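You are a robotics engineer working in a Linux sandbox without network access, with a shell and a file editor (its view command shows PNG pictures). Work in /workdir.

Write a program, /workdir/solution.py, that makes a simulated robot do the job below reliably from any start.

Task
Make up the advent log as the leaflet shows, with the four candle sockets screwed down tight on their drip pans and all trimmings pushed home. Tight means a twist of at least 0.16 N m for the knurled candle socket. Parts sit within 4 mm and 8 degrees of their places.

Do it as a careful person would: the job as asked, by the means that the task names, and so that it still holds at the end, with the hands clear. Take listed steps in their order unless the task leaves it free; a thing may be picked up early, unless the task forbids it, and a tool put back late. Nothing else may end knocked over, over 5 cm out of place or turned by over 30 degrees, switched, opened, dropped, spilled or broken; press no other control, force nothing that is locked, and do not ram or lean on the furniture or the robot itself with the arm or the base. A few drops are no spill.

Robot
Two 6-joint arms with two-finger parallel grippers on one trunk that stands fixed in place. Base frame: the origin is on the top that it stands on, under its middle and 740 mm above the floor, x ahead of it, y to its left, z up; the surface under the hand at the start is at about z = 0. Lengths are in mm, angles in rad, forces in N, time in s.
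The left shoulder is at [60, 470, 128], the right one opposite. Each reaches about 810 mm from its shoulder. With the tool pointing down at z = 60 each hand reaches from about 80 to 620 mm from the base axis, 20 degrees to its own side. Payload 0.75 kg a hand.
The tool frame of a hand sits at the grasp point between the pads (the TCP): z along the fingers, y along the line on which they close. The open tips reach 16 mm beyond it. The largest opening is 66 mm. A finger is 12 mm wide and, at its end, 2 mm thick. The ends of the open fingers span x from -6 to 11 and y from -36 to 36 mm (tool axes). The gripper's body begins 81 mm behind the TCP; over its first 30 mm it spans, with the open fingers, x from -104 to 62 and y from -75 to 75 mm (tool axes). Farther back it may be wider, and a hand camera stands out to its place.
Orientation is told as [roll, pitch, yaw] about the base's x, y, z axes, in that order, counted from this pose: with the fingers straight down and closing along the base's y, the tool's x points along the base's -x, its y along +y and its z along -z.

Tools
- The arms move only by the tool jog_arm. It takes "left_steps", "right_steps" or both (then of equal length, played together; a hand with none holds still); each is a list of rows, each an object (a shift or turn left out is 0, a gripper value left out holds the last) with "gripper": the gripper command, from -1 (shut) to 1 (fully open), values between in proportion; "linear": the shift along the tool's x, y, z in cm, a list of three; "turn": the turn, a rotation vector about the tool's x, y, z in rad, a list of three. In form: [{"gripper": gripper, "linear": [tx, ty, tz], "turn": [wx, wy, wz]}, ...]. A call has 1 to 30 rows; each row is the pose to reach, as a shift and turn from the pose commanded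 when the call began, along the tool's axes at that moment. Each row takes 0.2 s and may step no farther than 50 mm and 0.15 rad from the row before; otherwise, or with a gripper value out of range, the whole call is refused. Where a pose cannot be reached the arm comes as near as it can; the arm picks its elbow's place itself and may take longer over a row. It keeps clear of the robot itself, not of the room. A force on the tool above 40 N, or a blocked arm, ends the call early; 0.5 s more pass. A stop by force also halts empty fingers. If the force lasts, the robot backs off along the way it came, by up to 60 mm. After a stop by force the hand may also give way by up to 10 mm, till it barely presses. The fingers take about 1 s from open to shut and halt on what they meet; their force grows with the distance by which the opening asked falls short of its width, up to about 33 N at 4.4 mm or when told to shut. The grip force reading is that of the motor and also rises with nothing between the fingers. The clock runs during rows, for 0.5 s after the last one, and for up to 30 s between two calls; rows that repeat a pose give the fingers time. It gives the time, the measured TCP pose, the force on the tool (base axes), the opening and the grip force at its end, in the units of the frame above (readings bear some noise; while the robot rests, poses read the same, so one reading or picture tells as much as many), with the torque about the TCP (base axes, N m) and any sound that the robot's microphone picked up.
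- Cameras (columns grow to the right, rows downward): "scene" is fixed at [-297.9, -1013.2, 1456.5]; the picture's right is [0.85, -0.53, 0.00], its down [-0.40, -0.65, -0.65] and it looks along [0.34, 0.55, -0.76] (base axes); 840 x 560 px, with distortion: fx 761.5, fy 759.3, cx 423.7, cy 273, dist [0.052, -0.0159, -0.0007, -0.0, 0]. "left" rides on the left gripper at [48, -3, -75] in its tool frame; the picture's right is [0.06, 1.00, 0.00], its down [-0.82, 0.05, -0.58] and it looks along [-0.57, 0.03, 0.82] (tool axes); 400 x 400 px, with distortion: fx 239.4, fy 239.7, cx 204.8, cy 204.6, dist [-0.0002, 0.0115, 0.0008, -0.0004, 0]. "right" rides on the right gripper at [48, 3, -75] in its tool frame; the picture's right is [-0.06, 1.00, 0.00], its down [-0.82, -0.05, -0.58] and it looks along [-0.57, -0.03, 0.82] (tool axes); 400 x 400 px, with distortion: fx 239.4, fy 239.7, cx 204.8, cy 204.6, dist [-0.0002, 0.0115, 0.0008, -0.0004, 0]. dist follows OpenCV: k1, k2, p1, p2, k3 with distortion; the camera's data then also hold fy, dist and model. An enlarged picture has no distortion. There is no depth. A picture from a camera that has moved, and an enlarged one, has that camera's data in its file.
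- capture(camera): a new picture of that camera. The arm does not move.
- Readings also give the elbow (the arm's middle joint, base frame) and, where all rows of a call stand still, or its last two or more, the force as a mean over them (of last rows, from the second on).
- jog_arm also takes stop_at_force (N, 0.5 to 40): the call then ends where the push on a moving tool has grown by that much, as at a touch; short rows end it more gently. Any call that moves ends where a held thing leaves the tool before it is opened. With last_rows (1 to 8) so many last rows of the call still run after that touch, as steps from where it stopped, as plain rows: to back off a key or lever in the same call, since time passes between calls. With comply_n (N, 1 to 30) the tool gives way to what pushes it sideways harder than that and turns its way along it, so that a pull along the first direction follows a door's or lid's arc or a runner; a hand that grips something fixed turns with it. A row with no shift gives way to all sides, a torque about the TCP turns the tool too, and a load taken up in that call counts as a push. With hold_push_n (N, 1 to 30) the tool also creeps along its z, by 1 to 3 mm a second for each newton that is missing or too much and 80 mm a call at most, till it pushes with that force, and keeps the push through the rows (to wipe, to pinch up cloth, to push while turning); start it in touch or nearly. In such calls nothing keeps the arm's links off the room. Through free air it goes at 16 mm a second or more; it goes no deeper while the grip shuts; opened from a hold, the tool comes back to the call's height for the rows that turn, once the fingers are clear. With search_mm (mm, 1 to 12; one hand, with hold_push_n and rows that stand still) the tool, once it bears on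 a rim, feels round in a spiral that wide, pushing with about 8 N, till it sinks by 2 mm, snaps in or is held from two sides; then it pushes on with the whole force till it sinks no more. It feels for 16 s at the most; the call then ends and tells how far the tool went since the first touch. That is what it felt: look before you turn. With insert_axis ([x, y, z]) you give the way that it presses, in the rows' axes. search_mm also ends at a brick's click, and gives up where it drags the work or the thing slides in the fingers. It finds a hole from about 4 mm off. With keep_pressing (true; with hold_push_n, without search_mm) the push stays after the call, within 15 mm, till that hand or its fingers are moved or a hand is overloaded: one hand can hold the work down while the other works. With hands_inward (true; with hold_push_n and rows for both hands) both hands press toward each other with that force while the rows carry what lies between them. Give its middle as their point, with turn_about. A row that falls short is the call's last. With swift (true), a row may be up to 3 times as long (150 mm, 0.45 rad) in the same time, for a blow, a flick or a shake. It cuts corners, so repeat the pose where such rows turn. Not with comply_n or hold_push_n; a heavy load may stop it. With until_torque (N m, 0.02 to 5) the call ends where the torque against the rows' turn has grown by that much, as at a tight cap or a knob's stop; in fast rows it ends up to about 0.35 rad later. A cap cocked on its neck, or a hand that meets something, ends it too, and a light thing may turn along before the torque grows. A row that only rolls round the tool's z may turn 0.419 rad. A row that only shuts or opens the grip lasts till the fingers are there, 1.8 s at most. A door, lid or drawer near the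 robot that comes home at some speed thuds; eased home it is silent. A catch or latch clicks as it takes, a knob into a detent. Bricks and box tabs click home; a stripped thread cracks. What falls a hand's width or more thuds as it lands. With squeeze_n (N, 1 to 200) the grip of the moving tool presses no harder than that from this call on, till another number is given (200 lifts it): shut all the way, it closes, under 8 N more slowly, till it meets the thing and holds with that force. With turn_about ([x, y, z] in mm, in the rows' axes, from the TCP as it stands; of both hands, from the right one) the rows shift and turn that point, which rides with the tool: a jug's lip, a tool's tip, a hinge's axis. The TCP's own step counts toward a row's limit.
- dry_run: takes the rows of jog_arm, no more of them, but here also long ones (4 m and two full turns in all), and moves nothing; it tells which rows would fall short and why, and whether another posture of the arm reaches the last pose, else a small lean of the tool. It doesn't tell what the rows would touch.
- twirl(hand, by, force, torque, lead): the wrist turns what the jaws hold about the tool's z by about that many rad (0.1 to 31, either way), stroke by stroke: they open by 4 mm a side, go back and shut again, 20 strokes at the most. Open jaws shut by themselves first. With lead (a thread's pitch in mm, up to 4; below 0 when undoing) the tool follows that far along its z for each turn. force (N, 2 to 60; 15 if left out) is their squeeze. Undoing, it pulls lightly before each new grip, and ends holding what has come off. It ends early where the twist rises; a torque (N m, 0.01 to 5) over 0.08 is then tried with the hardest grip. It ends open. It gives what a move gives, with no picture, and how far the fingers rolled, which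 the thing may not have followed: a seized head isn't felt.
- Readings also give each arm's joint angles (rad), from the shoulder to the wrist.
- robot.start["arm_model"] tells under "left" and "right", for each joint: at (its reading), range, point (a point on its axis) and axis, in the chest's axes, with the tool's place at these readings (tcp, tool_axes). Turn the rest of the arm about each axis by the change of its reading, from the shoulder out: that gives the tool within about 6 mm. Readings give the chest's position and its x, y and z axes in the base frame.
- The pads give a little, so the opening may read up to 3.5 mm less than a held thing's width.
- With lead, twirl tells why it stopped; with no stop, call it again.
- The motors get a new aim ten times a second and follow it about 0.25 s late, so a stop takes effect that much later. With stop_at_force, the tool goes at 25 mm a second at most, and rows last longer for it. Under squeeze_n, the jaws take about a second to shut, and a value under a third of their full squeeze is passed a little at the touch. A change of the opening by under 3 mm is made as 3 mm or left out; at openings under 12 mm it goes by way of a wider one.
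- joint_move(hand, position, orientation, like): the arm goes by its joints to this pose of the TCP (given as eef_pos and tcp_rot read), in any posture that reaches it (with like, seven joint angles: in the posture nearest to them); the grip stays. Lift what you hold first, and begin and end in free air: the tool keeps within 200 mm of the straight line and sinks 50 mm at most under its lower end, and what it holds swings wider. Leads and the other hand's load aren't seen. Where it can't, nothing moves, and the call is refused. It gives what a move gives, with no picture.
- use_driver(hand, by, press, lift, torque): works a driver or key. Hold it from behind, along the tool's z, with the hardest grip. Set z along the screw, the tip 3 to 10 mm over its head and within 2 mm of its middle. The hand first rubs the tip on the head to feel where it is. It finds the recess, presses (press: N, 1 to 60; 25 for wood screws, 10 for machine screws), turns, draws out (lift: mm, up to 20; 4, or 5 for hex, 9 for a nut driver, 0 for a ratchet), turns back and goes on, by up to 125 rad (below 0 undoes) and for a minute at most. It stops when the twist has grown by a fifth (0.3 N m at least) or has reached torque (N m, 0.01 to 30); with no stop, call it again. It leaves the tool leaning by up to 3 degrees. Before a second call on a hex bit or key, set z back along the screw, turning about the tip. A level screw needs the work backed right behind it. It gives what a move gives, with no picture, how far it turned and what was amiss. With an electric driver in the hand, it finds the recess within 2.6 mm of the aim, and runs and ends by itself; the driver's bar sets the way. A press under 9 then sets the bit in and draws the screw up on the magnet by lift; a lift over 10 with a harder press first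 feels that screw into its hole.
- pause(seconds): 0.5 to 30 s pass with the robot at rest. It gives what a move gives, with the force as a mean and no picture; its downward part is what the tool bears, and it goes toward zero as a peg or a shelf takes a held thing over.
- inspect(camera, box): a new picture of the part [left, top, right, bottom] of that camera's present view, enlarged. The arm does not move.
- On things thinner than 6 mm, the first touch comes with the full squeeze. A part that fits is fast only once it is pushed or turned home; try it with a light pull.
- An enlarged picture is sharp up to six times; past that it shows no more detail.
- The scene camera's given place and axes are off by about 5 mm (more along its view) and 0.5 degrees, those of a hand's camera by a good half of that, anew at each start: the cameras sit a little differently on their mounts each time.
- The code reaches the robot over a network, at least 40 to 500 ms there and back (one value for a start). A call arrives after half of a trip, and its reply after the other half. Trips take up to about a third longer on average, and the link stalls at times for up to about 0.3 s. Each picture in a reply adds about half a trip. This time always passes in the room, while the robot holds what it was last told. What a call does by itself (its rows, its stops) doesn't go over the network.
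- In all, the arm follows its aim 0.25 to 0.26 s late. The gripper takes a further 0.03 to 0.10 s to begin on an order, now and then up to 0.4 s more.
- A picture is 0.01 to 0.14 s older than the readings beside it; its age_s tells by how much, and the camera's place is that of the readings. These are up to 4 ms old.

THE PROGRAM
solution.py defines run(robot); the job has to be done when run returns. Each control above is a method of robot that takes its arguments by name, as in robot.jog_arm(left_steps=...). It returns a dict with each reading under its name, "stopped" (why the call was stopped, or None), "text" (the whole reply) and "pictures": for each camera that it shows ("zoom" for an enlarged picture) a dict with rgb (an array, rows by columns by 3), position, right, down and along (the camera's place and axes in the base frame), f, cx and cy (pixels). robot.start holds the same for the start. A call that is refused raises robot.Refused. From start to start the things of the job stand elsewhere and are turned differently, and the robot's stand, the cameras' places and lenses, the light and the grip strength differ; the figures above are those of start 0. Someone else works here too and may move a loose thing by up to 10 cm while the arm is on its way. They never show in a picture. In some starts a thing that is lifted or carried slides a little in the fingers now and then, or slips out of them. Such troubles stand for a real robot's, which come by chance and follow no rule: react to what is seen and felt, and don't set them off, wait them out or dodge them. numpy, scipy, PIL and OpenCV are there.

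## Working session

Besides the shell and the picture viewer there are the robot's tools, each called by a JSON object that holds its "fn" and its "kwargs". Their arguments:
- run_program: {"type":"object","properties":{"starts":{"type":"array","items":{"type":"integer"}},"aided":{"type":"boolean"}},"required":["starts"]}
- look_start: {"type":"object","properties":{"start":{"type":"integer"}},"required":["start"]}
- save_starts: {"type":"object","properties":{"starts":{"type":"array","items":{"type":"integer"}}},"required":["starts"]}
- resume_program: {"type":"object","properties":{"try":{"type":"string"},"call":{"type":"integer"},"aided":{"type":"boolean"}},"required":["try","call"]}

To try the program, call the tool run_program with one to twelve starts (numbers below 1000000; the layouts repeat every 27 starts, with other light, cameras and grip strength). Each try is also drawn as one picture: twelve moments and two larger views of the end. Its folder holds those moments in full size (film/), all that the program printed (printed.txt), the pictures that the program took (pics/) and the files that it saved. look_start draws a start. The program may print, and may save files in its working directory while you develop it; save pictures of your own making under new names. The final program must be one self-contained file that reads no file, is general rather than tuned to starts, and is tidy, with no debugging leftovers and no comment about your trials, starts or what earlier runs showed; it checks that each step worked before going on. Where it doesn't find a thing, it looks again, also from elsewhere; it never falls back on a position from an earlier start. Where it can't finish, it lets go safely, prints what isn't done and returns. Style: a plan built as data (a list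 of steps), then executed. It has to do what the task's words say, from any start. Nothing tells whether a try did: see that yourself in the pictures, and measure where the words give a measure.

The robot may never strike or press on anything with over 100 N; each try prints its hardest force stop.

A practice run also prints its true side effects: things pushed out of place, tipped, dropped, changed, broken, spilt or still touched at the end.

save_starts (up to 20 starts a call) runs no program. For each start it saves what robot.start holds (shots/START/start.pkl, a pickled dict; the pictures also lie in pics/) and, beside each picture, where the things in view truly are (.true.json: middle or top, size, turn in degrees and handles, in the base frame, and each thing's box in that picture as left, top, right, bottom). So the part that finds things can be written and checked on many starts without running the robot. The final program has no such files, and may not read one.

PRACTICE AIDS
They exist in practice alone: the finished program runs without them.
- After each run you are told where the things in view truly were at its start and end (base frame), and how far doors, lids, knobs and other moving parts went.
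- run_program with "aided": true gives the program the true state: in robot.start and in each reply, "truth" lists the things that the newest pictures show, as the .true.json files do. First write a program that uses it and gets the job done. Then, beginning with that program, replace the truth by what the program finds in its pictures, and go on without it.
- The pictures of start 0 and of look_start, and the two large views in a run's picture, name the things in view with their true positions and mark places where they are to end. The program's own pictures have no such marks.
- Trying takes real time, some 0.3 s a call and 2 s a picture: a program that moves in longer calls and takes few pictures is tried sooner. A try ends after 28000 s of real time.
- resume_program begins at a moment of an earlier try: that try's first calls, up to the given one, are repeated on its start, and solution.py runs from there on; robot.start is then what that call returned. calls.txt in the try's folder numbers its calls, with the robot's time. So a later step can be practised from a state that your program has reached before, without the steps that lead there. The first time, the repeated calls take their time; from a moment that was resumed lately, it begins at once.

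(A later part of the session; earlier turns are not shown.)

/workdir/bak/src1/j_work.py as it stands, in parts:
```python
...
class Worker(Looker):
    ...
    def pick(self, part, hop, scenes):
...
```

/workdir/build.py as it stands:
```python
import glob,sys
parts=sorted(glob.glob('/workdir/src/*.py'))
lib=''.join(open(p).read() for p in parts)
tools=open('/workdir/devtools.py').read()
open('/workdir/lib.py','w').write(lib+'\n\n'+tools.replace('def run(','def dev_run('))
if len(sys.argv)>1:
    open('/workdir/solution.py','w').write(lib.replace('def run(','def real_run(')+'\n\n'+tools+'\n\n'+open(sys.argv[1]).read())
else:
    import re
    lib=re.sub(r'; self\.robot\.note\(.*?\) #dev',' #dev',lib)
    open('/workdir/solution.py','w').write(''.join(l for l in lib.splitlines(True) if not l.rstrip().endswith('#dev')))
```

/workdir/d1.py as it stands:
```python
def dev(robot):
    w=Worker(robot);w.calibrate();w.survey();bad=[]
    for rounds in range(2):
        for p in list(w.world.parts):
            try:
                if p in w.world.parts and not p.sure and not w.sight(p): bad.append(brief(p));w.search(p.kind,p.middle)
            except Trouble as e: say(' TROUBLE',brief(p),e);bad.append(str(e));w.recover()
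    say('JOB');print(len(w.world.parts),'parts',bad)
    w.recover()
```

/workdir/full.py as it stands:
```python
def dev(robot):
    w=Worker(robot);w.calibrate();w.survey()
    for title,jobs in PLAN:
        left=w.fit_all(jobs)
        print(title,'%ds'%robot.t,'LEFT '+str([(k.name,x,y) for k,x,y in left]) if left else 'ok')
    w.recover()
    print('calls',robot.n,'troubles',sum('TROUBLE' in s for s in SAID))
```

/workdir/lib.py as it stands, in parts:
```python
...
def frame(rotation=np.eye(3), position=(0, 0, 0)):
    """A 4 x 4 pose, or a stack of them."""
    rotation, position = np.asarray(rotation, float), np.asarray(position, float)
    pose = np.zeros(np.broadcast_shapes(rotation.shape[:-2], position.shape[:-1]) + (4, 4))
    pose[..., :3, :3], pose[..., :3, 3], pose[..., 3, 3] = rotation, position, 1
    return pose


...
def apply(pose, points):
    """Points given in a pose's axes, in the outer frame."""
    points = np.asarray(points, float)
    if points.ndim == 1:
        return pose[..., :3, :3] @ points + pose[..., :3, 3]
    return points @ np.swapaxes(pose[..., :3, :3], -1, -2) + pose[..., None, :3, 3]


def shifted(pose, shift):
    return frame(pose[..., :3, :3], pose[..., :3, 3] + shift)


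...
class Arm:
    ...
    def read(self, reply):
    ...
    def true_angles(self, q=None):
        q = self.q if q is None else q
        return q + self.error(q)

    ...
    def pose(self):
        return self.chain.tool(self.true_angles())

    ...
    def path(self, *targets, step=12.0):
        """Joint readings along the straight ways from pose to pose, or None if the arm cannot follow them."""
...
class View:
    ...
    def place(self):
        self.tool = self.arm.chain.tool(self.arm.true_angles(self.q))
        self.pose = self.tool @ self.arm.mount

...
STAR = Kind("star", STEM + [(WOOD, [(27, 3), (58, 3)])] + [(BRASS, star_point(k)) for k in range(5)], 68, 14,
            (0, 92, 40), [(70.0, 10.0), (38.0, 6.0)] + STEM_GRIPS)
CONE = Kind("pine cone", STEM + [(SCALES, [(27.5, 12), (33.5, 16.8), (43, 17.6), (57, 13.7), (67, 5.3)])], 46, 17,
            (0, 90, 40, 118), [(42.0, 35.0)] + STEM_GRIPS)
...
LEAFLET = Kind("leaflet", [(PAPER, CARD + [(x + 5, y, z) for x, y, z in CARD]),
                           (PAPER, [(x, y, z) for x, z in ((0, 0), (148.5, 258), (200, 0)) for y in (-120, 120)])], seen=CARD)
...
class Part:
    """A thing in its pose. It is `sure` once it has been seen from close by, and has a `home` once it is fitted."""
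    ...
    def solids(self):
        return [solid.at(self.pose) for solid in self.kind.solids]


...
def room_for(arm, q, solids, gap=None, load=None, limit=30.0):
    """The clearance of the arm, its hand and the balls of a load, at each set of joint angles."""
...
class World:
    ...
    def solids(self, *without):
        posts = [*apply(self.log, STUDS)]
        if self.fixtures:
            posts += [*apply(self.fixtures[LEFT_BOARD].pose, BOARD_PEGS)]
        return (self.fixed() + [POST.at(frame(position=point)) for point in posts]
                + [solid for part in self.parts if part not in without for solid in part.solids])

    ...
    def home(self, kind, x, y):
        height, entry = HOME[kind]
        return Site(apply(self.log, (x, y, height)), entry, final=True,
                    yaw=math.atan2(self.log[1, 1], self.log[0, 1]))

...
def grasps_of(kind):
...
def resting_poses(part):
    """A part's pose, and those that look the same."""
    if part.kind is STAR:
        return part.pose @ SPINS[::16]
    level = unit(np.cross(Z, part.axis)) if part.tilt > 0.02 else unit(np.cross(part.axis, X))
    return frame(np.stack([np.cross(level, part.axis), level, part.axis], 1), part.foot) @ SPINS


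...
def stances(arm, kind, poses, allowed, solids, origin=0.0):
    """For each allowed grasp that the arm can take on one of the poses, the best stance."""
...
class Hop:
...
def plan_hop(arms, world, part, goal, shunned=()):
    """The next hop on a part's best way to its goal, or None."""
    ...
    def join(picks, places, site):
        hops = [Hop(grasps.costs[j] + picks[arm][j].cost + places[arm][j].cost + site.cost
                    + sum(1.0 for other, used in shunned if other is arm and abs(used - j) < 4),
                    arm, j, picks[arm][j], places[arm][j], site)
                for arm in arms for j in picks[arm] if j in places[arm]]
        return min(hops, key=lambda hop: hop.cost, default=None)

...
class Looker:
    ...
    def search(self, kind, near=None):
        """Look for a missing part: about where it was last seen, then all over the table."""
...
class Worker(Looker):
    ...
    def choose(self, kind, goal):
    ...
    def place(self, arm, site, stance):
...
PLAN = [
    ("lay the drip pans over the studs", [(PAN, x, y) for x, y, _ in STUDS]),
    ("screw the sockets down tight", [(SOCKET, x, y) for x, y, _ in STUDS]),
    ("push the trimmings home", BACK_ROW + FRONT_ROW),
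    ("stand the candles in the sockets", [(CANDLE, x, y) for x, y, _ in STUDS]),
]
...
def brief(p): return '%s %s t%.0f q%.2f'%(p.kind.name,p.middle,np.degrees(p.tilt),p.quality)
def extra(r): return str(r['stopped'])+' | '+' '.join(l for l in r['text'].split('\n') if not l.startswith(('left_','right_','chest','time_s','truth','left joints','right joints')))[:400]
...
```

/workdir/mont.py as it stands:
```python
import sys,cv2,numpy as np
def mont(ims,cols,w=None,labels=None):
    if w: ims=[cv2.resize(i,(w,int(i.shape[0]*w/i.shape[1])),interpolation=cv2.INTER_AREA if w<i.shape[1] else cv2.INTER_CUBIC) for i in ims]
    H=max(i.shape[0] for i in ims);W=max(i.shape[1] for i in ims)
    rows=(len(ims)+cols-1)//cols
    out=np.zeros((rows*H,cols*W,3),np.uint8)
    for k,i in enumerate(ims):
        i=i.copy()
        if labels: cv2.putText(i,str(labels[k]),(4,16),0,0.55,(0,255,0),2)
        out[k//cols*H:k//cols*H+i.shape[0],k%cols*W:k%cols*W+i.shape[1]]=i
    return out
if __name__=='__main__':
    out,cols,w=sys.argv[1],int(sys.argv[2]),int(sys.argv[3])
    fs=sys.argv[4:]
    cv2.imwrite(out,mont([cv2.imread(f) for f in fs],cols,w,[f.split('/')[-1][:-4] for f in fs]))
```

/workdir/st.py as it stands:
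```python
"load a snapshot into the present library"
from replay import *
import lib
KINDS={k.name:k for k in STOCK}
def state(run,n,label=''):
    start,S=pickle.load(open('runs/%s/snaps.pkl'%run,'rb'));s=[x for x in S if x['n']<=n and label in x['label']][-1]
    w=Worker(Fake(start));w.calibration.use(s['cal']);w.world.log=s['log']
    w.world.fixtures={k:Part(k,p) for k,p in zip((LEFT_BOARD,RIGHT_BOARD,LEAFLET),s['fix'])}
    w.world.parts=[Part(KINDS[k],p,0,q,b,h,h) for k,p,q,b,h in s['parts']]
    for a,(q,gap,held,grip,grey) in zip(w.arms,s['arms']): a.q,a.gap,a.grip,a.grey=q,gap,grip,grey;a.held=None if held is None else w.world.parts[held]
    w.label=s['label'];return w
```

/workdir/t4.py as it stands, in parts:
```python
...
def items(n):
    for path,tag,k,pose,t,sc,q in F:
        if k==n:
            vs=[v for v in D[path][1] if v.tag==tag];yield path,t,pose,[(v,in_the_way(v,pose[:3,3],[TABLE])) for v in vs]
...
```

```bash
cd /workdir && cat > pl.py <<'E'
"offline plan of a whole job from a snapshot"
from st import *
import glob,time
from multiprocessing import Pool
def source(s):
    for r in ('025','024','023','021'):
        if os.path.exists('runs/%s_start%d/snaps.pkl'%(r,s)): return '%s_start%d'%(r,s),(10**6 if r!='021' else 140)
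def load(s):
    run,n=source(s)
    if n<1000: n=pickle.load(open('runs/%s/snaps.pkl'%run,'rb'))[1][0]['n']
    return state(run,n,'JOB')
def one(s):
    w=load(s);out=[];t=time.time();W=w.world;hops=0
    for title,jobs in PLAN:
      for r in range(2):
        left=[]
        for kind,x,y in jobs:
            goal=W.home(kind,x,y);loose=[p for p in W.parts if p.kind is kind and not p.home]
            if not loose: out.append('none '+kind.name);continue
            p=w.choose(kind,goal);b=brief(p)[:-6];seq=[]
            for k in range(4):
                hop=plan_hop(w.arms,W,p,goal)
                if hop is None: break
                g=grasps_of(kind);seq.append('%s w%.0f p%.0f %.1f+%.1f'%(hop.arm.name[0],g.widths[hop.grasp],np.degrees(g.pitches[hop.grasp]),hop.pick.cost,hop.place.cost));hops+=1
                p.pose=shifted(hop.place.pose,hop.site.point)
                if k==0: c=hop.pick.cost
                if hop.site.final: p.home=True;break
            if not p.home: left.append((kind,x,y));out.append('NOHOP r%d '%r+b+str(seq))
            elif c>1.6 or len(seq)>2 or hop.place.cost>1.6: out.append('hard '+b+str(seq))
        jobs=left
    return '%d (%d hops, %.0fs)\n   '%(s,hops,time.time()-t)+'\n   '.join(out)
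if __name__=='__main__':
    np.set_printoptions(precision=0)
    for r in Pool(2).imap(one,[int(a) for a in sys.argv[1:]] or range(27)): print(r,flush=True)
E
python3 build.py full.py; OMP_NUM_THREADS=1 python3 pl.py
```

```text
0 (28 hops, 11s)
   hard socket [190. 402.  14.] t87['l w27 p90 0.4+0.1', 'l w27 p30 0.3+0.2', 'l w27 p0 0.1+0.1']
   hard tree [ 521. -244.   15.] t105['r w32 p112 0.5+0.2', 'l w32 p45 0.4+0.3', 'l w32 p0 0.1+0.1']
   NOHOP r0 tree [ 707. -200.   13.] t103[]
   NOHOP r0 bauble [ 408. -214.   19.] t72[]
   NOHOP r1 tree [ 707. -200.   13.] t103[]
   NOHOP r1 bauble [ 408. -214.   19.] t72[]
1 (28 hops, 10s)
   
2 (20 hops, 8s)
   NOHOP r0 socket [ 492. -173.    3.] t71[]
   NOHOP r0 socket [ 492. -173.    3.] t71[]
   NOHOP r0 socket [ 492. -173.    3.] t71[]
   NOHOP r1 socket [ 492. -173.    3.] t71[]
   NOHOP r1 socket [ 492. -173.    3.] t71[]
   NOHOP r1 socket [ 492. -173.    3.] t71[]
3 (28 hops, 9s)
   hard socket [276. 343.  32.] t90['l w27 p-82 2.4+0.3', 'l w27 p0 0.1+0.1']
   hard socket [163. 371.  14.] t90['l w27 p105 0.3+0.1', 'l w27 p30 0.3+0.2', 'l w27 p0 0.1+0.1']
   NOHOP r0 star [560. 294.  -4.] t12[]
   hard tree [ 176. -345.   12.] t104['r w32 p105 0.1+0.1', 'r w32 p45 0.3+0.3', 'r w32 p0 0.1+0.1']
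   NOHOP r1 star [560. 294.  -4.] t12[]
4 (28 hops, 6s)
   hard socket [183. 429.  17.] t108['l w16 p112 0.3+0.1', 'l w27 p30 0.3+0.2', 'l w27 p0 0.1+0.1']
   hard tree [ 439. -160.   13.] t105['r w6 p105 1.9+0.2', 'l w32 p45 0.4+0.3', 'l w32 p0 0.1+0.1']
5 (26 hops, 6s)
   hard socket [209. 402.  18.] t116['l w27 p112 0.1+0.1', 'l w27 p30 0.4+0.3', 'r w27 p0 0.1+0.1']
   NOHOP r0 tree [ 392. -212.   12.] t104[]
   NOHOP r1 tree [ 392. -212.   12.] t104[]
6 (27 hops, 7s)
   hard socket [255. 235.  14.] t91['l w16 p-90 2.8+0.1', 'r w27 p-68 0.2+0.3', 'r w27 p0 0.1+0.1']
   hard socket [506. 483.  12.] t89['l w27 p98 0.1+0.1', 'l w27 p30 0.3+0.2', 'l w27 p0 0.1+0.1']
   NOHOP r0 star [ 591. -263.    7.] t91[]
   NOHOP r1 star [ 591. -263.    7.] t91[]
7 (31 hops, 9s)
   hard star [ 569. -265.    6.] t92['r w6 p-105 0.2+0.1', 'l w6 p-75 0.2+0.3', 'l w10 p-15 0.2+0.2']
8 (28 hops, 7s)
   none star
   hard tree [ 598. -253.   12.] t104['r w32 p-112 0.3+0.1', 'r w32 p-75 0.1+0.5', 'r w32 p0 0.1+0.1']
9 (22 hops, 7s)
   NOHOP r0 drip pan [557. 349.  -4.] t8[]
   NOHOP r1 drip pan [557. 349.  -4.] t8[]
   NOHOP r0 socket [ 638. -348.   -5.] t13[]
   NOHOP r1 socket [ 638. -348.   -5.] t13[]
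   NOHOP r0 star [201. 471.   6.] t8[]
   NOHOP r1 star [201. 471.   6.] t8[]
10 (28 hops, 8s)
   hard socket [258. 474.  14.] t88['l w27 p-90 1.2+0.1', 'l w27 p-68 0.1+0.3', 'l w27 p0 0.1+0.1']
   hard tree [507. -45.  12.] t104['l w32 p60 3.5+0.5', 'l w32 p0 0.1+0.1']
   hard tree [ 618. -299.   12.] t105['r w32 p-112 0.2+0.1', 'r w32 p-82 0.1+0.4', 'r w32 p0 0.1+0.1']
   NOHOP r0 pine cone [ 386. -205.   22.] t84[]
   NOHOP r0 pine cone [ 386. -205.   22.] t84[]
   NOHOP r1 pine cone [ 386. -205.   22.] t84[]
   NOHOP r1 pine cone [ 386. -205.   22.] t84[]
11 (29 hops, 8s)
   hard socket [213. 454.  14.] t88['l w27 p105 1.4+0.1', 'l w27 p30 0.3+0.2', 'l w27 p0 0.1+0.1']
   none star
   hard tree [ 206. -373.   12.] t105['r w32 p105 0.5+0.1', 'r w32 p45 0.3+0.3', 'r w32 p0 0.1+0.1']
12 (28 hops, 8s)
   hard socket [168. 381.  14.] t89['l w16 p112 0.2+0.1', 'l w27 p30 0.4+0.2', 'l w27 p0 0.1+0.1']
13 (28 hops, 8s)
   
14 (30 hops, 10s)
   hard socket [492. 459.  12.] t90['l w16 p105 0.1+0.1', 'l w27 p30 0.5+0.2', 'l w27 p0 0.1+0.1']
   hard star [ 557. -226.    6.] t92['r w6 p98 0.2+0.2', 'l w6 p-75 0.2+0.3', 'l w10 p-15 0.2+0.2']
15 (28 hops, 9s)
   hard socket [486.  63.  14.] t88['r w27 p53 3.6+0.3', 'r w27 p0 0.1+0.1']
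16 (28 hops, 8s)
   
17 (26 hops, 6s)
   hard drip pan [191. 427.   4.] t0['l w54 p7 2.4+0.1']
   NOHOP r0 star [ 656. -383.    6.] t92[]
   hard tree [ 498. -197.   12.] t104['r w6 p-105 0.4+0.1', 'r w32 p-75 0.1+0.5', 'r w32 p0 0.1+0.1']
   none pine cone
   NOHOP r1 star [ 656. -383.    6.] t92[]
18 (27 hops, 8s)
   hard socket [524. 371.  14.] t90['l w27 p-82 3.3+0.3', 'l w27 p0 0.1+0.1']
19 (29 hops, 7s)
   hard socket [447. 230.  14.] t91['l w16 p-90 0.9+0.1', 'r w27 p-75 0.2+0.3', 'r w27 p0 0.1+0.1']
   hard tree [ 564. -251.   12.] t104['r w32 p105 0.2+0.1', 'l w32 p-75 0.2+0.5', 'l w32 p0 0.1+0.1']
20 (30 hops, 11s)
   hard socket [190. 394.  14.] t88['l w16 p90 0.4+0.1', 'l w27 p30 0.4+0.2', 'l w27 p0 0.1+0.1']
   hard tree [ 360. -215.   12.] t105['r w6 p98 0.4+0.1', 'l w32 p-75 0.2+0.5', 'l w32 p0 0.1+0.1']
21 (28 hops, 8s)
   hard bauble [ 111. -289.   15.] t73['r w30 p22 2.6+0.2', 'l w30 p0 0.1+0.1']
22 (26 hops, 9s)
   hard socket [238. 224.  14.] t89['l w16 p90 0.2+0.1', 'r w27 p-75 0.2+0.3', 'r w27 p0 0.1+0.1']
   hard tree [ 501. -201.   11.] t104['r w32 p-90 2.5+1.7', 'l w32 p0 0.1+0.1']
   NOHOP r0 pine cone [493. -64.  17.] t118[]
   NOHOP r0 pine cone [493. -64.  17.] t118[]
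   NOHOP r1 pine cone [493. -64.  17.] t118[]
   NOHOP r1 pine cone [493. -64.  17.] t118[]
23 (30 hops, 10s)
   hard socket [216. 515.  14.] t91['l w27 p90 0.3+0.1', 'l w27 p30 0.3+0.1', 'l w27 p0 0.1+0.1']
   hard tree [475. -50.  12.] t104['r w15 p-112 0.3+0.1', 'l w32 p-82 0.2+0.4', 'l w32 p0 0.1+0.1']
   hard star [ 650. -260.    6.] t92['r w6 p-105 0.5+0.1', 'l w6 p-75 0.2+0.3', 'l w10 p-7 0.2+0.1']
24 (29 hops, 10s)
   hard socket [427. 229.  15.] t85['l w16 p-105 2.1+0.1', 'r w27 p-75 0.2+0.3', 'r w27 p0 0.1+0.1']
   none pine cone
25 (21 hops, 6s)
   NOHOP r0 socket [431. 225.  15.] t90[]
   NOHOP r0 socket [431. 225.  15.] t90[]
   NOHOP r0 socket [431. 225.  15.] t90[]
   NOHOP r1 socket [431. 225.  15.] t90[]
   NOHOP r1 socket [431. 225.  15.] t90[]
   NOHOP r1 socket [431. 225.  15.] t90[]
26 (30 hops, 8s)
   hard socket [203. 420.  14.] t91['l w27 p90 0.1+0.1', 'l w27 p30 0.4+0.3', 'r w27 p0 0.1+0.1']
   hard tree [ 465. -216.   12.] t104['r w15 p-82 2.1+2.9', 'l w32 p0 0.1+0.1']
   hard tree [ 597. -214.   13.] t99['r w32 p105 0.3+0.1', 'r w32 p45 0.3+0.3', 'r w32 p0 0.1+0.1']
```

```bash
cd /workdir && python3 build.py d1.py; for r in 024_start3 024_start8 024_start17 025_start24; do echo $r; grep -v "cal\|^[0-9]* [0-9]*s  found" runs/$r/log.txt | grep -i "star\|TROUBLE\|cone\|pan" | cut -c1-170; grep "found star" runs/$r/log.txt; done
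```

```text
024_start3
98 181s  sight pine cone [ 395.3 -357.7   54.6] t0 q0.43 -> pine cone [ 396.4 -357.7   53.8] t0 q0.30
127 236s  sight drip pan [456.4 275.9  24.5] t0 q0.35 -> drip pan [456.6 276.2  22.8] t0 q0.39
142 264s  sight pine cone [ 392.1 -225.6   51.7] t0 q0.33 -> pine cone [ 390.3 -226.3   47.1] t0 q0.28
155 284s  sight drip pan [388.3 279.3  24.1] t0 q0.32 -> drip pan [387.6 278.6  21.8] t0 q0.42
159 289s  sight drip pan [550.3 309.7   6.4] t0 q0.31 -> drip pan [550.2 308.6   4.6] t0 q0.42
163 295s  sight drip pan [252.2 284.   24.3] t0 q0.31 -> drip pan [252.3 282.9  21.3] t0 q0.43
177 317s  TROUBLE star [559.7 294.1  -3.8] t12 q0.13 the left arm finds no place to look from
178 320s  TROUBLE star [559.7 294.1  -3.8] t12 q0.13 the left arm finds no place to look from
90 140s  found star [559.7 294.1  -3.8] t12 q0.13 s10
024_start8
104 169s  sight pine cone [ 329.2 -278.9   55.5] t0 q0.41 -> pine cone [ 328.  -278.6   53.9] t0 q0.34
108 174s  sight pine cone [ 395.1 -359.3   56.4] t0 q0.41 -> pine cone [ 398.  -360.6   55.4] t0 q0.29
125 195s  sight drip pan [265.5 287.   24.1] t0 q0.35 -> drip pan [265.2 286.1  21.6] t0 q0.43
145 226s  sight drip pan [559.2 375.4   6.1] t0 q0.33 -> drip pan [559.5 374.6   4. ] t0 q0.46
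167 253s  sight drip pan [333.  285.9  24.4] t0 q0.29 -> drip pan [333.6 285.1  22.8] t0 q0.41
176 264s  sight drip pan [246.9 475.7   6.3] t0 q0.23 -> drip pan [247.7 475.    3.2] t0 q0.49
024_start17
109 215s  sight pine cone [ 493.7 -107.6   47.1] t0 q0.42 -> pine cone [ 498.4 -118.    60.4] t0 q0.04
115 228s  TROUBLE pine cone [ 493.7 -107.6   47.1] t0 q0.42 the right arm finds no place to look from
148 289s  sight drip pan [176.  340.4   6.3] t0 q0.36 -> drip pan [176.7 339.8   3.2] t0 q0.45
156 303s  sight drip pan [257.8 291.8  24.4] t0 q0.35 -> drip pan [258.3 291.6  21.6] t0 q0.44
160 311s  sight drip pan [540.3 363.5   6.5] t0 q0.34 -> drip pan [540.5 362.1   4.6] t0 q0.44
178 342s  sight drip pan [189.8 428.5   3.3] t0 q0.32 -> drip pan [190.6 427.2   3.9] t0 q0.44
187 356s  sight pine cone [ 619.9 -267.7   51.2] t0 q0.23 -> pine cone [ 620.8 -266.6   48. ] t0 q0.34
191 362s  sight star [ 655.5 -383.5    6.4] t92 q0.14 -> star [ 655.5 -383.2    5.7] t92 q0.40
91 154s  found star [ 655.5 -383.5    6.4] t92 q0.14 s41
025_start24
117 180s  sight pine cone [ 485.6 -106.4   46.7] t0 q0.39 -> pine cone [ 485.3 -115.8   55.8] t0 q0.06
117 180s  TROUBLE pine cone [ 485.6 -106.4   46.7] t0 q0.39 the right arm finds no place to look from
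122 187s  sight drip pan [364.7 278.2  24.5] t0 q0.38 -> drip pan [365.1 276.1  22.9] t0 q0.43
126 191s  sight drip pan [154.6 179.5   6.3] t0 q0.38 -> drip pan [157.3 179.    4.4] t0 q0.45
140 210s  sight drip pan [268.6 290.5  24.1] t0 q0.35 -> drip pan [269.3 290.4  22.4] t0 q0.44
164 240s  sight drip pan [497.5 285.7  24. ] t0 q0.32 -> drip pan [498.  285.5  21.9] t0 q0.43
179 260s  sight pine cone [ 327.1 -204.5   36.6] t45 q0.30 -> pine cone [ 325.2 -203.7   44.4] t0 q0.29
184 265s  sight star [ 578.8 -344.2    8.1] t89 q0.16 -> star [ 579.3 -343.9    5.2] t92 q0.38
90 112s  found star [ 578.8 -344.2    8.1] t89 q0.16 s49
```

{"fn": "run_program", "kwargs": {"starts": [0,2,9,11], "aided": true}}

```text
start 0: the program ran to its end; ended at 338 s after 195 calls; force stops 0; side effects: none; picture: runs/026_start0/film.png
truly, at the start (base frame, mm): brass drip pan middle [262.0, 289.0, 24.0], turned -90.0 degrees; red advent candle middle [262.0, 413.0, 56.0], turned -90.0 degrees; brass drip pan middle [436.0, 289.0, 24.0], turned 145.0 degrees; red advent candle middle [330.0, 413.0, 56.0], turned -90.0 degrees; brass drip pan middle [190.0, 285.0, 6.0], turned 167.0 degrees; red advent candle middle [398.0, 413.0, 56.0], turned -90.0 degrees; brass drip pan middle [550.0, 419.0, 6.0], turned 27.0 degrees; red advent candle middle [466.0, 413.0, 56.0], turned -90.0 degrees; mini fir tree middle [519.0, -251.0, 14.0], turned -26.0 degrees; mini fir tree middle [700.0, -202.0, 14.0], turned 65.0 degrees; gold star pick middle [581.0, -388.0, 7.0], turned -132.0 degrees; pine cone pick middle [330.0, -275.0, 40.0], turned -90.0 degrees; pine cone pick middle [398.0, -355.0, 40.0], turned -90.0 degrees; pink bauble pick middle [244.0, -8.0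, 11.0], turned -9.0 degrees; pink bauble pick middle [419.0, -219.0, 11.0], turned -104.0 degrees; poinsettia pick middle [205.0, -366.0, 25.0], turned -99.0 degrees
truly, at the end (base frame, mm): brass drip pan middle [262.0, 289.0, 24.0], turned -90.0 degrees; red advent candle middle [262.0, 413.0, 56.0], turned -90.0 degrees; brass drip pan middle [436.0, 289.0, 24.0], turned 145.0 degrees; red advent candle middle [330.0, 413.0, 56.0], turned -90.0 degrees; brass drip pan middle [190.0, 285.0, 6.0], turned 167.0 degrees; red advent candle middle [398.0, 413.0, 56.0], turned -90.0 degrees; brass drip pan middle [550.0, 419.0, 6.0], turned 27.0 degrees; red advent candle middle [466.0, 413.0, 56.0], turned -90.0 degrees; mini fir tree middle [519.0, -251.0, 14.0], turned -26.0 degrees; mini fir tree middle [700.0, -202.0, 14.0], turned 65.0 degrees; gold star pick middle [581.0, -388.0, 7.0], turned -132.0 degrees; pine cone pick middle [330.0, -275.0, 40.0], turned -90.0 degrees; pine cone pick middle [398.0, -355.0, 40.0], turned -90.0 degrees; pink bauble pick middle [244.0, -8.0, 11.0], turned -9.0 degrees; poinsettia pick middle [205.0, -366.0, 25.0], turned -99.0 degrees; knurled candle socket middle [192.0, 401.0, 14.0], turned -137.0 degrees
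20 parts []
real 350 s, cpu 47, 273 MB

start 2: the program ran to its end; ended at 325 s after 189 calls; force stops 0; side effects: none; picture: runs/026_start2/film.png
truly, at the start (base frame, mm): brass drip pan middle [262.0, 289.0, 24.0], turned -90.0 degrees; red advent candle middle [262.0, 413.0, 56.0], turned -90.0 degrees; brass drip pan middle [240.0, 98.0, 6.0], turned 128.0 degrees; red advent candle middle [330.0, 413.0, 56.0], turned -90.0 degrees; brass drip pan middle [552.0, 298.0, 6.0], turned 148.0 degrees; red advent candle middle [398.0, 413.0, 56.0], turned -90.0 degrees; brass drip pan middle [227.0, 199.0, 6.0], turned 65.0 degrees; red advent candle middle [466.0, 413.0, 56.0], turned -90.0 degrees; mini fir tree middle [456.0, -354.0, 54.0], turned -89.0 degrees; mini fir tree middle [387.0, -274.0, 54.0], turned -89.0 degrees; gold star pick middle [486.0, -192.0, 7.0], turned -29.0 degrees; pine cone pick middle [319.0, -275.0, 40.0], turned -89.0 degrees; pine cone pick middle [388.0, -354.0, 40.0], turned -89.0 degrees; pink bauble pick middle [202.0, -303.0, 11.0], turned -160.0 degrees; pink bauble pick middle [320.0, -355.0, 35.0], turned -89.0 degrees; poinsettia pick middle [591.0, -335.0, 25.0], turned 48.0 degrees
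truly, at the end (base frame, mm): brass drip pan middle [262.0, 289.0, 24.0], turned -90.0 degrees; red advent candle middle [262.0, 413.0, 56.0], turned -90.0 degrees; brass drip pan middle [240.0, 98.0, 6.0], turned 128.0 degrees; red advent candle middle [330.0, 413.0, 56.0], turned -90.0 degrees; brass drip pan middle [552.0, 298.0, 6.0], turned 148.0 degrees; red advent candle middle [398.0, 413.0, 56.0], turned -90.0 degrees; brass drip pan middle [227.0, 199.0, 6.0], turned 65.0 degrees; red advent candle middle [466.0, 413.0, 56.0], turned -90.0 degrees; mini fir tree middle [456.0, -354.0, 54.0], turned -89.0 degrees; gold star pick middle [486.0, -192.0, 7.0], turned -29.0 degrees; pine cone pick middle [319.0, -275.0, 40.0], turned -89.0 degrees; pine cone pick middle [388.0, -354.0, 40.0], turned -89.0 degrees; pink bauble pick middle [202.0, -303.0, 11.0], turned -160.0 degrees; pink bauble pick middle [320.0, -355.0, 35.0], turned -89.0 degrees; poinsettia pick middle [591.0, -335.0, 25.0], turned 48.0 degrees; knurled candle socket middle [556.0, 427.0, 14.0], turned -151.0 degrees
20 parts []
real 340 s, cpu 47, 273 MB

start 9: the program ran to its end; ended at 268 s after 194 calls; force stops 0; side effects: none; picture: runs/026_start9/film.png
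truly, at the start (base frame, mm): brass drip pan middle [262.0, 289.0, 24.0], turned -90.0 degrees; red advent candle middle [262.0, 413.0, 56.0], turned -90.0 degrees; brass drip pan middle [364.0, 267.0, 24.0], turned -146.0 degrees; red advent candle middle [330.0, 413.0, 56.0], turned -90.0 degrees; brass drip pan middle [561.0, 347.0, 6.0], turned 14.0 degrees; red advent candle middle [398.0, 413.0, 56.0], turned -90.0 degrees; brass drip pan middle [470.0, 261.0, 24.0], turned 56.0 degrees; red advent candle middle [466.0, 413.0, 56.0], turned -90.0 degrees; mini fir tree middle [479.0, -203.0, 14.0], turned -54.0 degrees; mini fir tree middle [398.0, -275.0, 54.0], turned -90.0 degrees; gold star pick middle [625.0, -338.0, 7.0], turned 41.0 degrees; pine cone pick middle [330.0, -275.0, 40.0], turned -90.0 degrees; pine cone pick middle [604.0, -255.0, 34.0], turned 94.0 degrees; pink bauble pick middle [230.0, -135.0, 11.0], turned -125.0 degrees; pink bauble pick middle [330.0, -355.0, 35.0], turned -90.0 degrees; poinsettia pick middle [212.0, -366.0, 25.0], turned 159.0 degrees
truly, at the end (base frame, mm): brass drip pan middle [262.0, 289.0, 24.0], turned -90.0 degrees; red advent candle middle [262.0, 413.0, 56.0], turned -90.0 degrees; brass drip pan middle [364.0, 267.0, 24.0], turned -146.0 degrees; red advent candle middle [330.0, 413.0, 56.0], turned -90.0 degrees; brass drip pan middle [561.0, 347.0, 6.0], turned 14.0 degrees; red advent candle middle [398.0, 413.0, 56.0], turned -90.0 degrees; brass drip pan middle [470.0, 261.0, 24.0], turned 56.0 degrees; red advent candle middle [466.0, 413.0, 56.0], turned -90.0 degrees; mini fir tree middle [479.0, -203.0, 14.0], turned -54.0 degrees; mini fir tree middle [398.0, -275.0, 54.0], turned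 -90.0 degrees; gold star pick middle [625.0, -338.0, 7.0], turned 41.0 degrees; pine cone pick middle [330.0, -275.0, 40.0], turned -90.0 degrees; pine cone pick middle [604.0, -255.0, 34.0], turned 94.0 degrees; pink bauble pick middle [230.0, -135.0, 11.0], turned -125.0 degrees; pink bauble pick middle [330.0, -355.0, 35.0], turned -90.0 degrees; poinsettia pick middle [212.0, -366.0, 25.0], turned 159.0 degrees
20 parts []
real 307 s, cpu 46, 273 MB

start 11: the program ran to its end; ended at 272 s after 192 calls; force stops 0; side effects: none; picture: runs/026_start11/film.png
truly, at the start (base frame, mm): brass drip pan middle [262.0, 289.0, 24.0], turned -90.0 degrees; red advent candle middle [262.0, 413.0, 56.0], turned -90.0 degrees; brass drip pan middle [177.0, 332.0, 6.0], turned -163.0 degrees; red advent candle middle [330.0, 413.0, 56.0], turned -90.0 degrees; brass drip pan middle [480.0, 260.0, 24.0], turned -171.0 degrees; red advent candle middle [398.0, 413.0, 56.0], turned -90.0 degrees; brass drip pan middle [559.0, 304.0, 6.0], turned -112.0 degrees; red advent candle middle [466.0, 413.0, 56.0], turned -90.0 degrees; mini fir tree middle [543.0, -368.0, 14.0], turned -13.0 degrees; gold star pick middle [630.0, -213.0, 8.0], turned -40.0 degrees; pine cone pick middle [330.0, -275.0, 40.0], turned -90.0 degrees; pine cone pick middle [398.0, -355.0, 40.0], turned -90.0 degrees; pink bauble pick middle [182.0, -31.0, 11.0], turned 118.0 degrees; pink bauble pick middle [510.0, -248.0, 11.0], turned 34.0 degrees; poinsettia pick middle [262.0, -355.0, 31.0], turned -90.0 degrees; knurled candle socket middle [526.0, 487.0, 14.0], turned 130.0 degrees
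truly, at the end (base frame, mm): brass drip pan middle [262.0, 289.0, 24.0], turned -90.0 degrees; red advent candle middle [262.0, 413.0, 56.0], turned -90.0 degrees; brass drip pan middle [177.0, 332.0, 6.0], turned -163.0 degrees; red advent candle middle [330.0, 413.0, 56.0], turned -90.0 degrees; brass drip pan middle [480.0, 260.0, 24.0], turned -171.0 degrees; red advent candle middle [398.0, 413.0, 56.0], turned -90.0 degrees; brass drip pan middle [559.0, 304.0, 6.0], turned -112.0 degrees; red advent candle middle [466.0, 413.0, 56.0], turned -90.0 degrees; mini fir tree middle [543.0, -368.0, 14.0], turned -13.0 degrees; mini fir tree middle [201.0, -370.0, 14.0], turned -4.0 degrees; gold star pick middle [630.0, -213.0, 8.0], turned -40.0 degrees; pine cone pick middle [330.0, -275.0, 40.0], turned -90.0 degrees; pine cone pick middle [398.0, -355.0, 40.0], turned -90.0 degrees; pink bauble pick middle [182.0, -31.0, 11.0], turned 118.0 degrees; pink bauble pick middle [510.0, -248.0, 11.0], turned 34.0 degrees; poinsettia pick middle [262.0, -355.0, 31.0], turned -90.0 degrees
20 parts []
real 313 s, cpu 46, 273 MB
```

```bash
cd /workdir && python3 build.py full.py; sed -i "s/('025','024'/('026','025','024'/" pl.py; OMP_NUM_THREADS=1 python3 pl.py 0 2 9 11; cat sh.py; python3 sh.py 025_start24 'sight pine' 4 450 110 120
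```

```text
0 (28 hops, 12s)
   hard socket [190. 402.  13.] t90['l w27 p98 0.3+0.1', 'l w27 p30 0.3+0.2', 'l w27 p0 0.1+0.1']
   hard tree [ 521. -244.   15.] t105['r w32 p112 0.5+0.2', 'l w32 p45 0.4+0.3', 'l w32 p0 0.1+0.1']
   NOHOP r0 tree [ 707. -200.   12.] t103[]
   NOHOP r0 bauble [ 408. -213.   17.] t72[]
   NOHOP r1 tree [ 707. -200.   12.] t103[]
   NOHOP r1 bauble [ 408. -213.   17.] t72[]
2 (27 hops, 9s)
   hard socket [194. 468.  14.] t91['l w27 p112 0.4+0.1', 'l w27 p30 0.3+0.2', 'l w27 p0 0.1+0.1']
9 (29 hops, 11s)
   hard socket [199. 464.  14.] t89['l w27 p98 0.1+0.1', 'l w27 p30 0.4+0.2', 'l w27 p0 0.1+0.1']
   hard star [ 640. -350.    6.] t92['r w6 p-105 0.2+0.1', 'r w6 p-75 0.1+0.3', 'l w10 p-15 0.2+0.2']
11 (32 hops, 11s)
   hard socket [214. 454.  14.] t92['l w27 p98 0.9+0.1', 'l w27 p30 0.3+0.2', 'l w27 p0 0.1+0.1']
   hard star [ 647. -187.    8.] t89['r w6 p112 0.2+0.2', 'l w6 p-82 0.2+0.3', 'l w10 p-15 0.2+0.2']
   hard tree [ 205. -373.   12.] t105['r w32 p105 0.5+0.1', 'r w32 p45 0.3+0.3', 'r w32 p0 0.1+0.1']
"sh.py run regex cols width first last [raw]: fitted overlays (and raw pictures) between two call numbers"
import pickle,sys,re,cv2,numpy as np
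from mont import mont
from lib import rgb_of
d='runs/'+sys.argv[1];lo,hi=int(sys.argv[5]),int(sys.argv[6])
L=[(n,t,cv2.imdecode(j,1)) for n,t,j in pickle.load(open(d+'/notes.pkl','rb'))]
start,log=pickle.load(open(d+'/rec.pkl','rb'))
L+=[(n,t,rgb_of(d,list(r['pictures'].values())[0])[...,::-1]) for name,k,r,t,n in log if lo<=n<=hi and name in('inspect','capture') and (len(sys.argv)>7 or re.match('blocked|seated|place|scene',t or ''))]
L=sorted([e for e in L if lo<=e[0]<=hi and re.search(sys.argv[2],e[1] or '')],key=lambda e:e[0])
print(len(L));cv2.imwrite('v/a.png',mont([e[2] for e in L],int(sys.argv[3]),int(sys.argv[4]),['%d %s'%e[:2] for e in L]))
2
```

View /workdir/v/a.png

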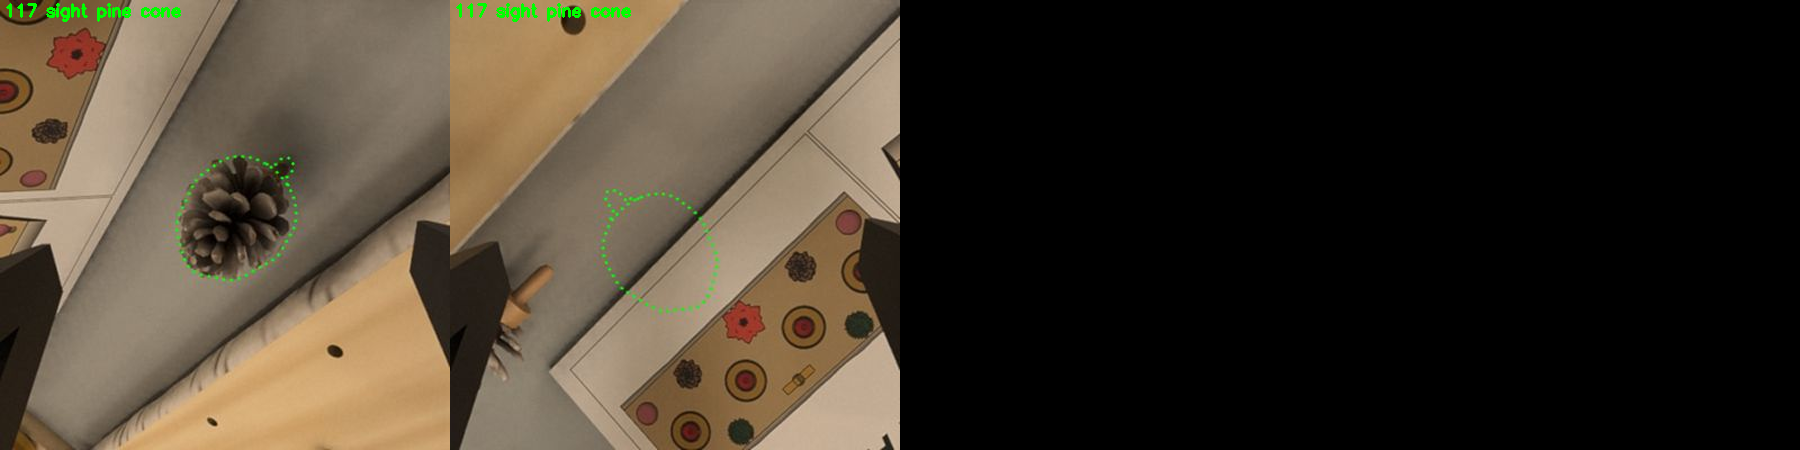

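```bash
cd /workdir && cat > k7.py <<'E'
from st import *
from pl import load
for run,s,lo,hi,c in (('025_start24',24,108,118,(485.6,-106.4,46.7)),('024_start17',17,100,110,(493.7,-107.6,47.1))):
    w=load(s);start,log=pickle.load(open('runs/%s/rec.pkl'%run,'rb'));arm=w.arms[1]
    cone=Part(CONE,frame(position=np.array(c)-CONE.middle));prev=None
    for name,k,r,t,n in log:
        if lo<=n<=hi and isinstance(r,dict) and 'right_joint angles' in r:
            arm.read(r);q=arm.true_angles()
            if prev is not None:
                Q=np.linspace(prev,q,60);g=room_for(arm,Q,cone.solids,limit=300.);l=room_for(arm,Q,w.world.fixtures[LEAFLET].solids,limit=300.)
                print(n,name,k.get('hand'),t,arm.pose[:3,3],'cone',g.min().round(),g.argmin(),'leaflet',l.min().round(),r['stopped'],r['time_s'],extra(r)[:100],[x['centre'] for x in r.get('truth',[]) if 'cone' in x['name']])
            prev=q
E
python3 k7.py
```

```text
111 joint_move left sight candle [ 250.06 -471.22  302.85] cone 300.0 0 leaflet 300.0 None 171.3 None |  []
113 joint_move left sight pine cone [ 250.01 -471.22  303.1 ] cone 300.0 0 leaflet 300.0 None 174.6 None |  []
114 joint_move right sight pine cone [ 474.09 -167.36  128.3 ] cone 64.0 59 leaflet 89.0 None 176.9 None |  []
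116 joint_move right sight pine cone [ 425.97 -115.58  129.35] cone 64.0 0 leaflet 87.0 None 180.5 None |  []
118 joint_move right search [ 250.77 -469.49  300.17] cone 67.0 0 leaflet 138.0 None 183.2 None |  []
101 joint_move right sight bauble [ 280.63 -384.22  133.72] cone 300.0 0 leaflet 266.0 None 203.9 None |  []
103 joint_move right sight bauble [ 372.96 -392.87  136.38] cone 227.0 48 leaflet 173.0 None 207.7 None |  []
105 joint_move right sight pine cone [ 505.85 -169.63  131.33] cone 66.0 59 leaflet 66.0 None 210.6 None |  []
107 joint_move right sight pine cone [ 479.66 -129.98  146.05] cone 63.0 59 leaflet 66.0 None 212.7 None | heard: thud []
108 joint_move right sight pine cone [433.48 -71.26 122.15] cone 40.0 46 leaflet 96.0 None 215.3 None |  []
110 joint_move right search [ 558.24 -287.7   384.99] cone 44.0 10 leaflet 74.0 None 222.0 None |  []
```

```bash
cd /workdir && cat > k8.py <<'E'
import pickle,re,sys,cv2,numpy as np
from pl import source
from mont import mont
C=[(0,707,-200),(0,408,-213),(5,392,-212),(6,591,-263),(10,386,-205),(10,507,-45),(17,656,-383),(22,493,-64),(25,431,225),(3,276,343),(6,255,235),(15,486,63),(18,524,371),(22,501,-201),(24,427,229),(26,465,-216),(4,439,-160),(20,360,-215)]
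ims=[];lab=[]
for s,x,y in C:
    run=source(s)[0];N=pickle.load(open('runs/%s/notes.pkl'%run,'rb'))
    for l in open('runs/%s/log.txt'%run):
        m=re.search(r'^(\d+) .* sight .*-> [a-z ]+\[([^\]]*)\]',l)
        if m and np.hypot(*(np.array(m.group(2).split(),float)[:2]-(x,y)))<6:
            ims.append([cv2.imdecode(j,1) for n,t,j in N if n==int(m.group(1))][0]);lab.append('%d %d,%d'%(s,x,y));break
cv2.imwrite('v/a.png',mont(ims,6,320,lab))
E
python3 k8.py
```

```text
(no output)
```

View /workdir/v/a.png

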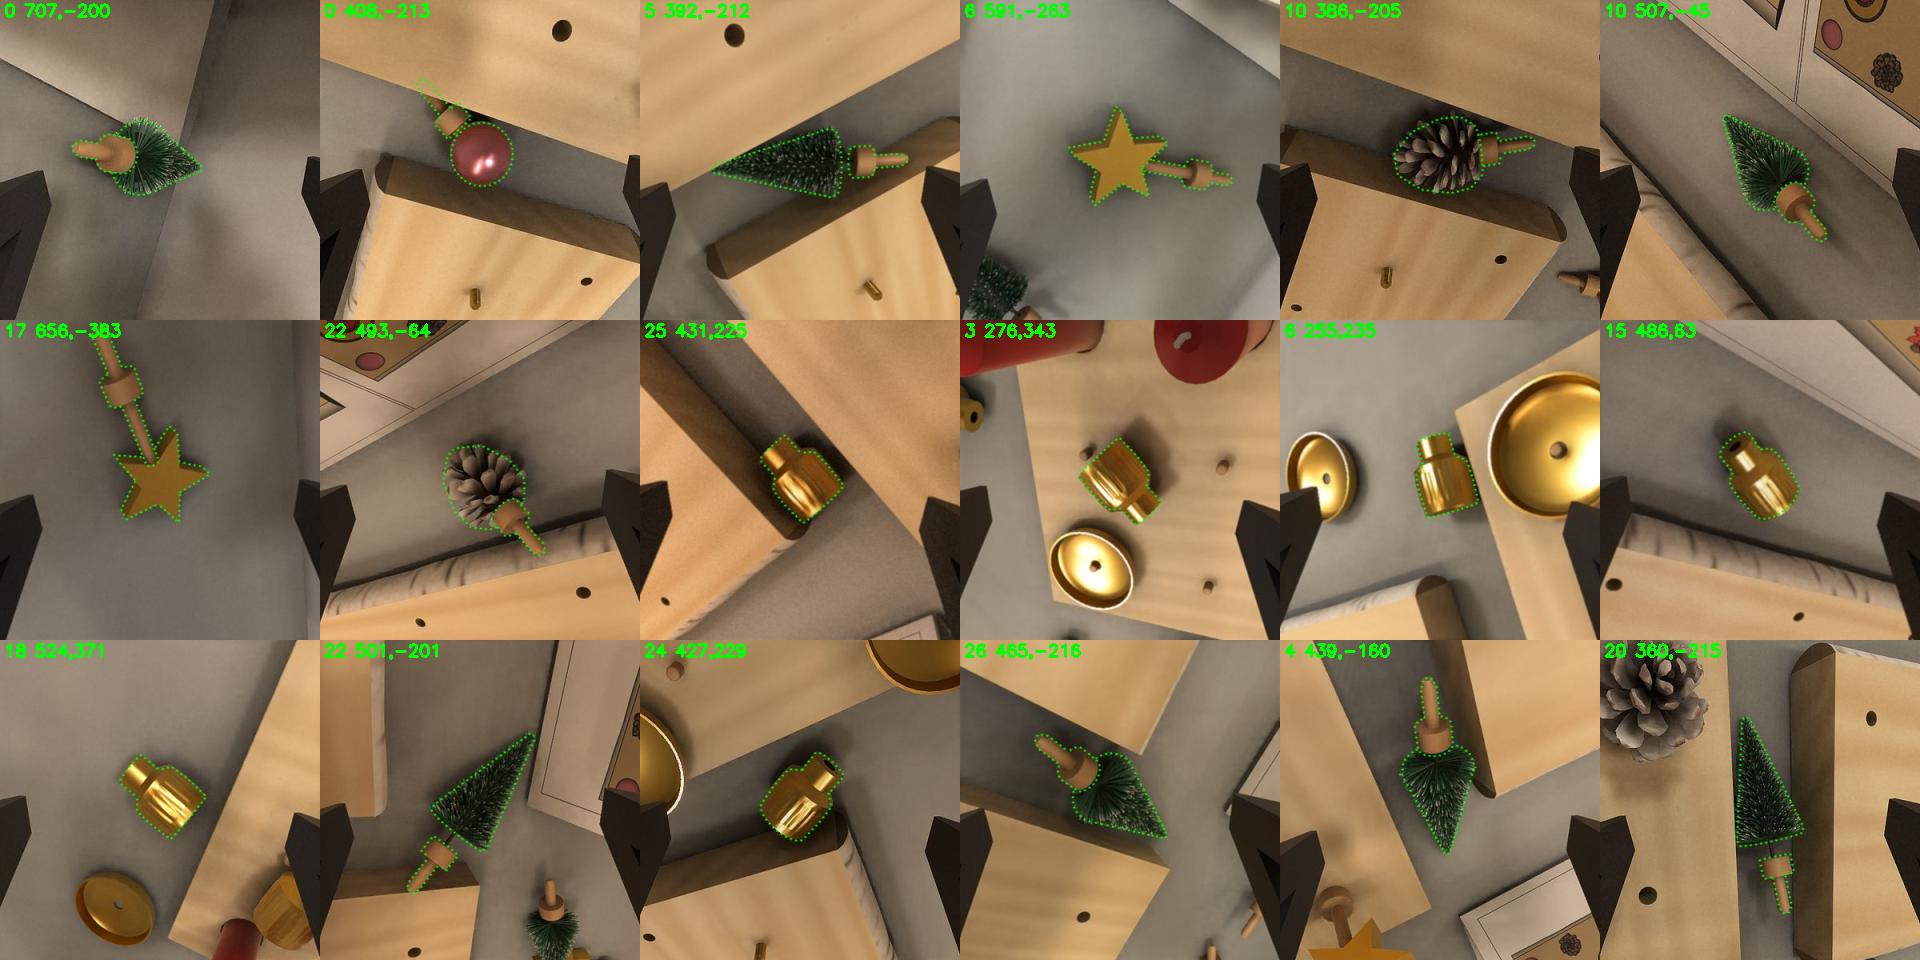

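```bash
cd /workdir && cat > k7.py <<'E'
from st import *
from pl import load
for s in (6,17,7,9,14):
    w=load(s);p=[p for p in w.world.parts if p.kind is STAR][0];g=grasps_of(STAR);print(brief(p),p.bias,'normal',p.pose[:3,1],'axis',p.axis,[apply(p.pose,Z*h)[2].round(1) for h in (10,22,38,68)])
    st=stances(w.arms[1],STAR,resting_poses(p),np.ones(len(g.costs),bool),w.world.solids(p))
    print([(g.widths[j],np.degrees(g.pitches[j]).round(),round(v.cost,1)) for j,v in st.items()][:8])
E
python3 k7.py | sed 's/np.float64//g'
```

```text
star [ 590.87 -263.01    6.52] t91 q0.38 -0.0 normal [-0.02 -0.03  1.  ] axis [-0.98 -0.19 -0.02] [(7.8), (7.6), (7.2), (6.5)]
[]
star [ 655.52 -383.17    6.22] t92 q0.40 -0.5 normal [ 0.   -0.03  1.  ] axis [ 0.09 -1.   -0.03] [(8.2), (7.8), (7.2), (6.2)]
[]
star [ 568.94 -265.11    6.4 ] t92 q0.38 -0.0 normal [-0.01  0.03  1.  ] axis [ 0.29  0.96 -0.03] [(8.0), (7.7), (7.2), (6.4)]
[((6.0), (-105.0), (0.2)), ((6.0), (-98.0), (0.2)), ((6.0), (75.0), (0.3)), ((6.0), (82.0), (0.2)), ((6.0), (90.0), (0.2)), ((6.0), (98.0), (0.2)), ((6.0), (105.0), (0.2)), ((14.8), (-112.0), (0.2))]
star [ 639.52 -350.05    6.43] t92 q0.40 -1.0 normal [ 0.03 -0.02  1.  ] axis [ 0.66 -0.75 -0.03] [(8.1), (7.8), (7.3), (6.4)]
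[((6.0), (-105.0), (0.2)), ((6.0), (-98.0), (0.3)), ((6.0), (90.0), (0.6)), ((6.0), (98.0), (0.3)), ((6.0), (105.0), (0.2)), ((14.8), (-105.0), (0.2)), ((14.8), (-98.0), (0.2)), ((14.8), (-90.0), (0.4))]
star [ 557.04 -226.31    6.28] t92 q0.36 -1.0 normal [0.03 0.03 1.  ] axis [ 1.   -0.06 -0.03] [(8.1), (7.7), (7.2), (6.3)]
[((6.0), (-105.0), (0.3)), ((6.0), (-98.0), (1.9)), ((6.0), (82.0), (0.7)), ((6.0), (90.0), (0.4)), ((6.0), (98.0), (0.2)), ((6.0), (105.0), (0.2)), ((14.8), (-98.0), (2.4)), ((14.8), (-90.0), (1.8))]
```

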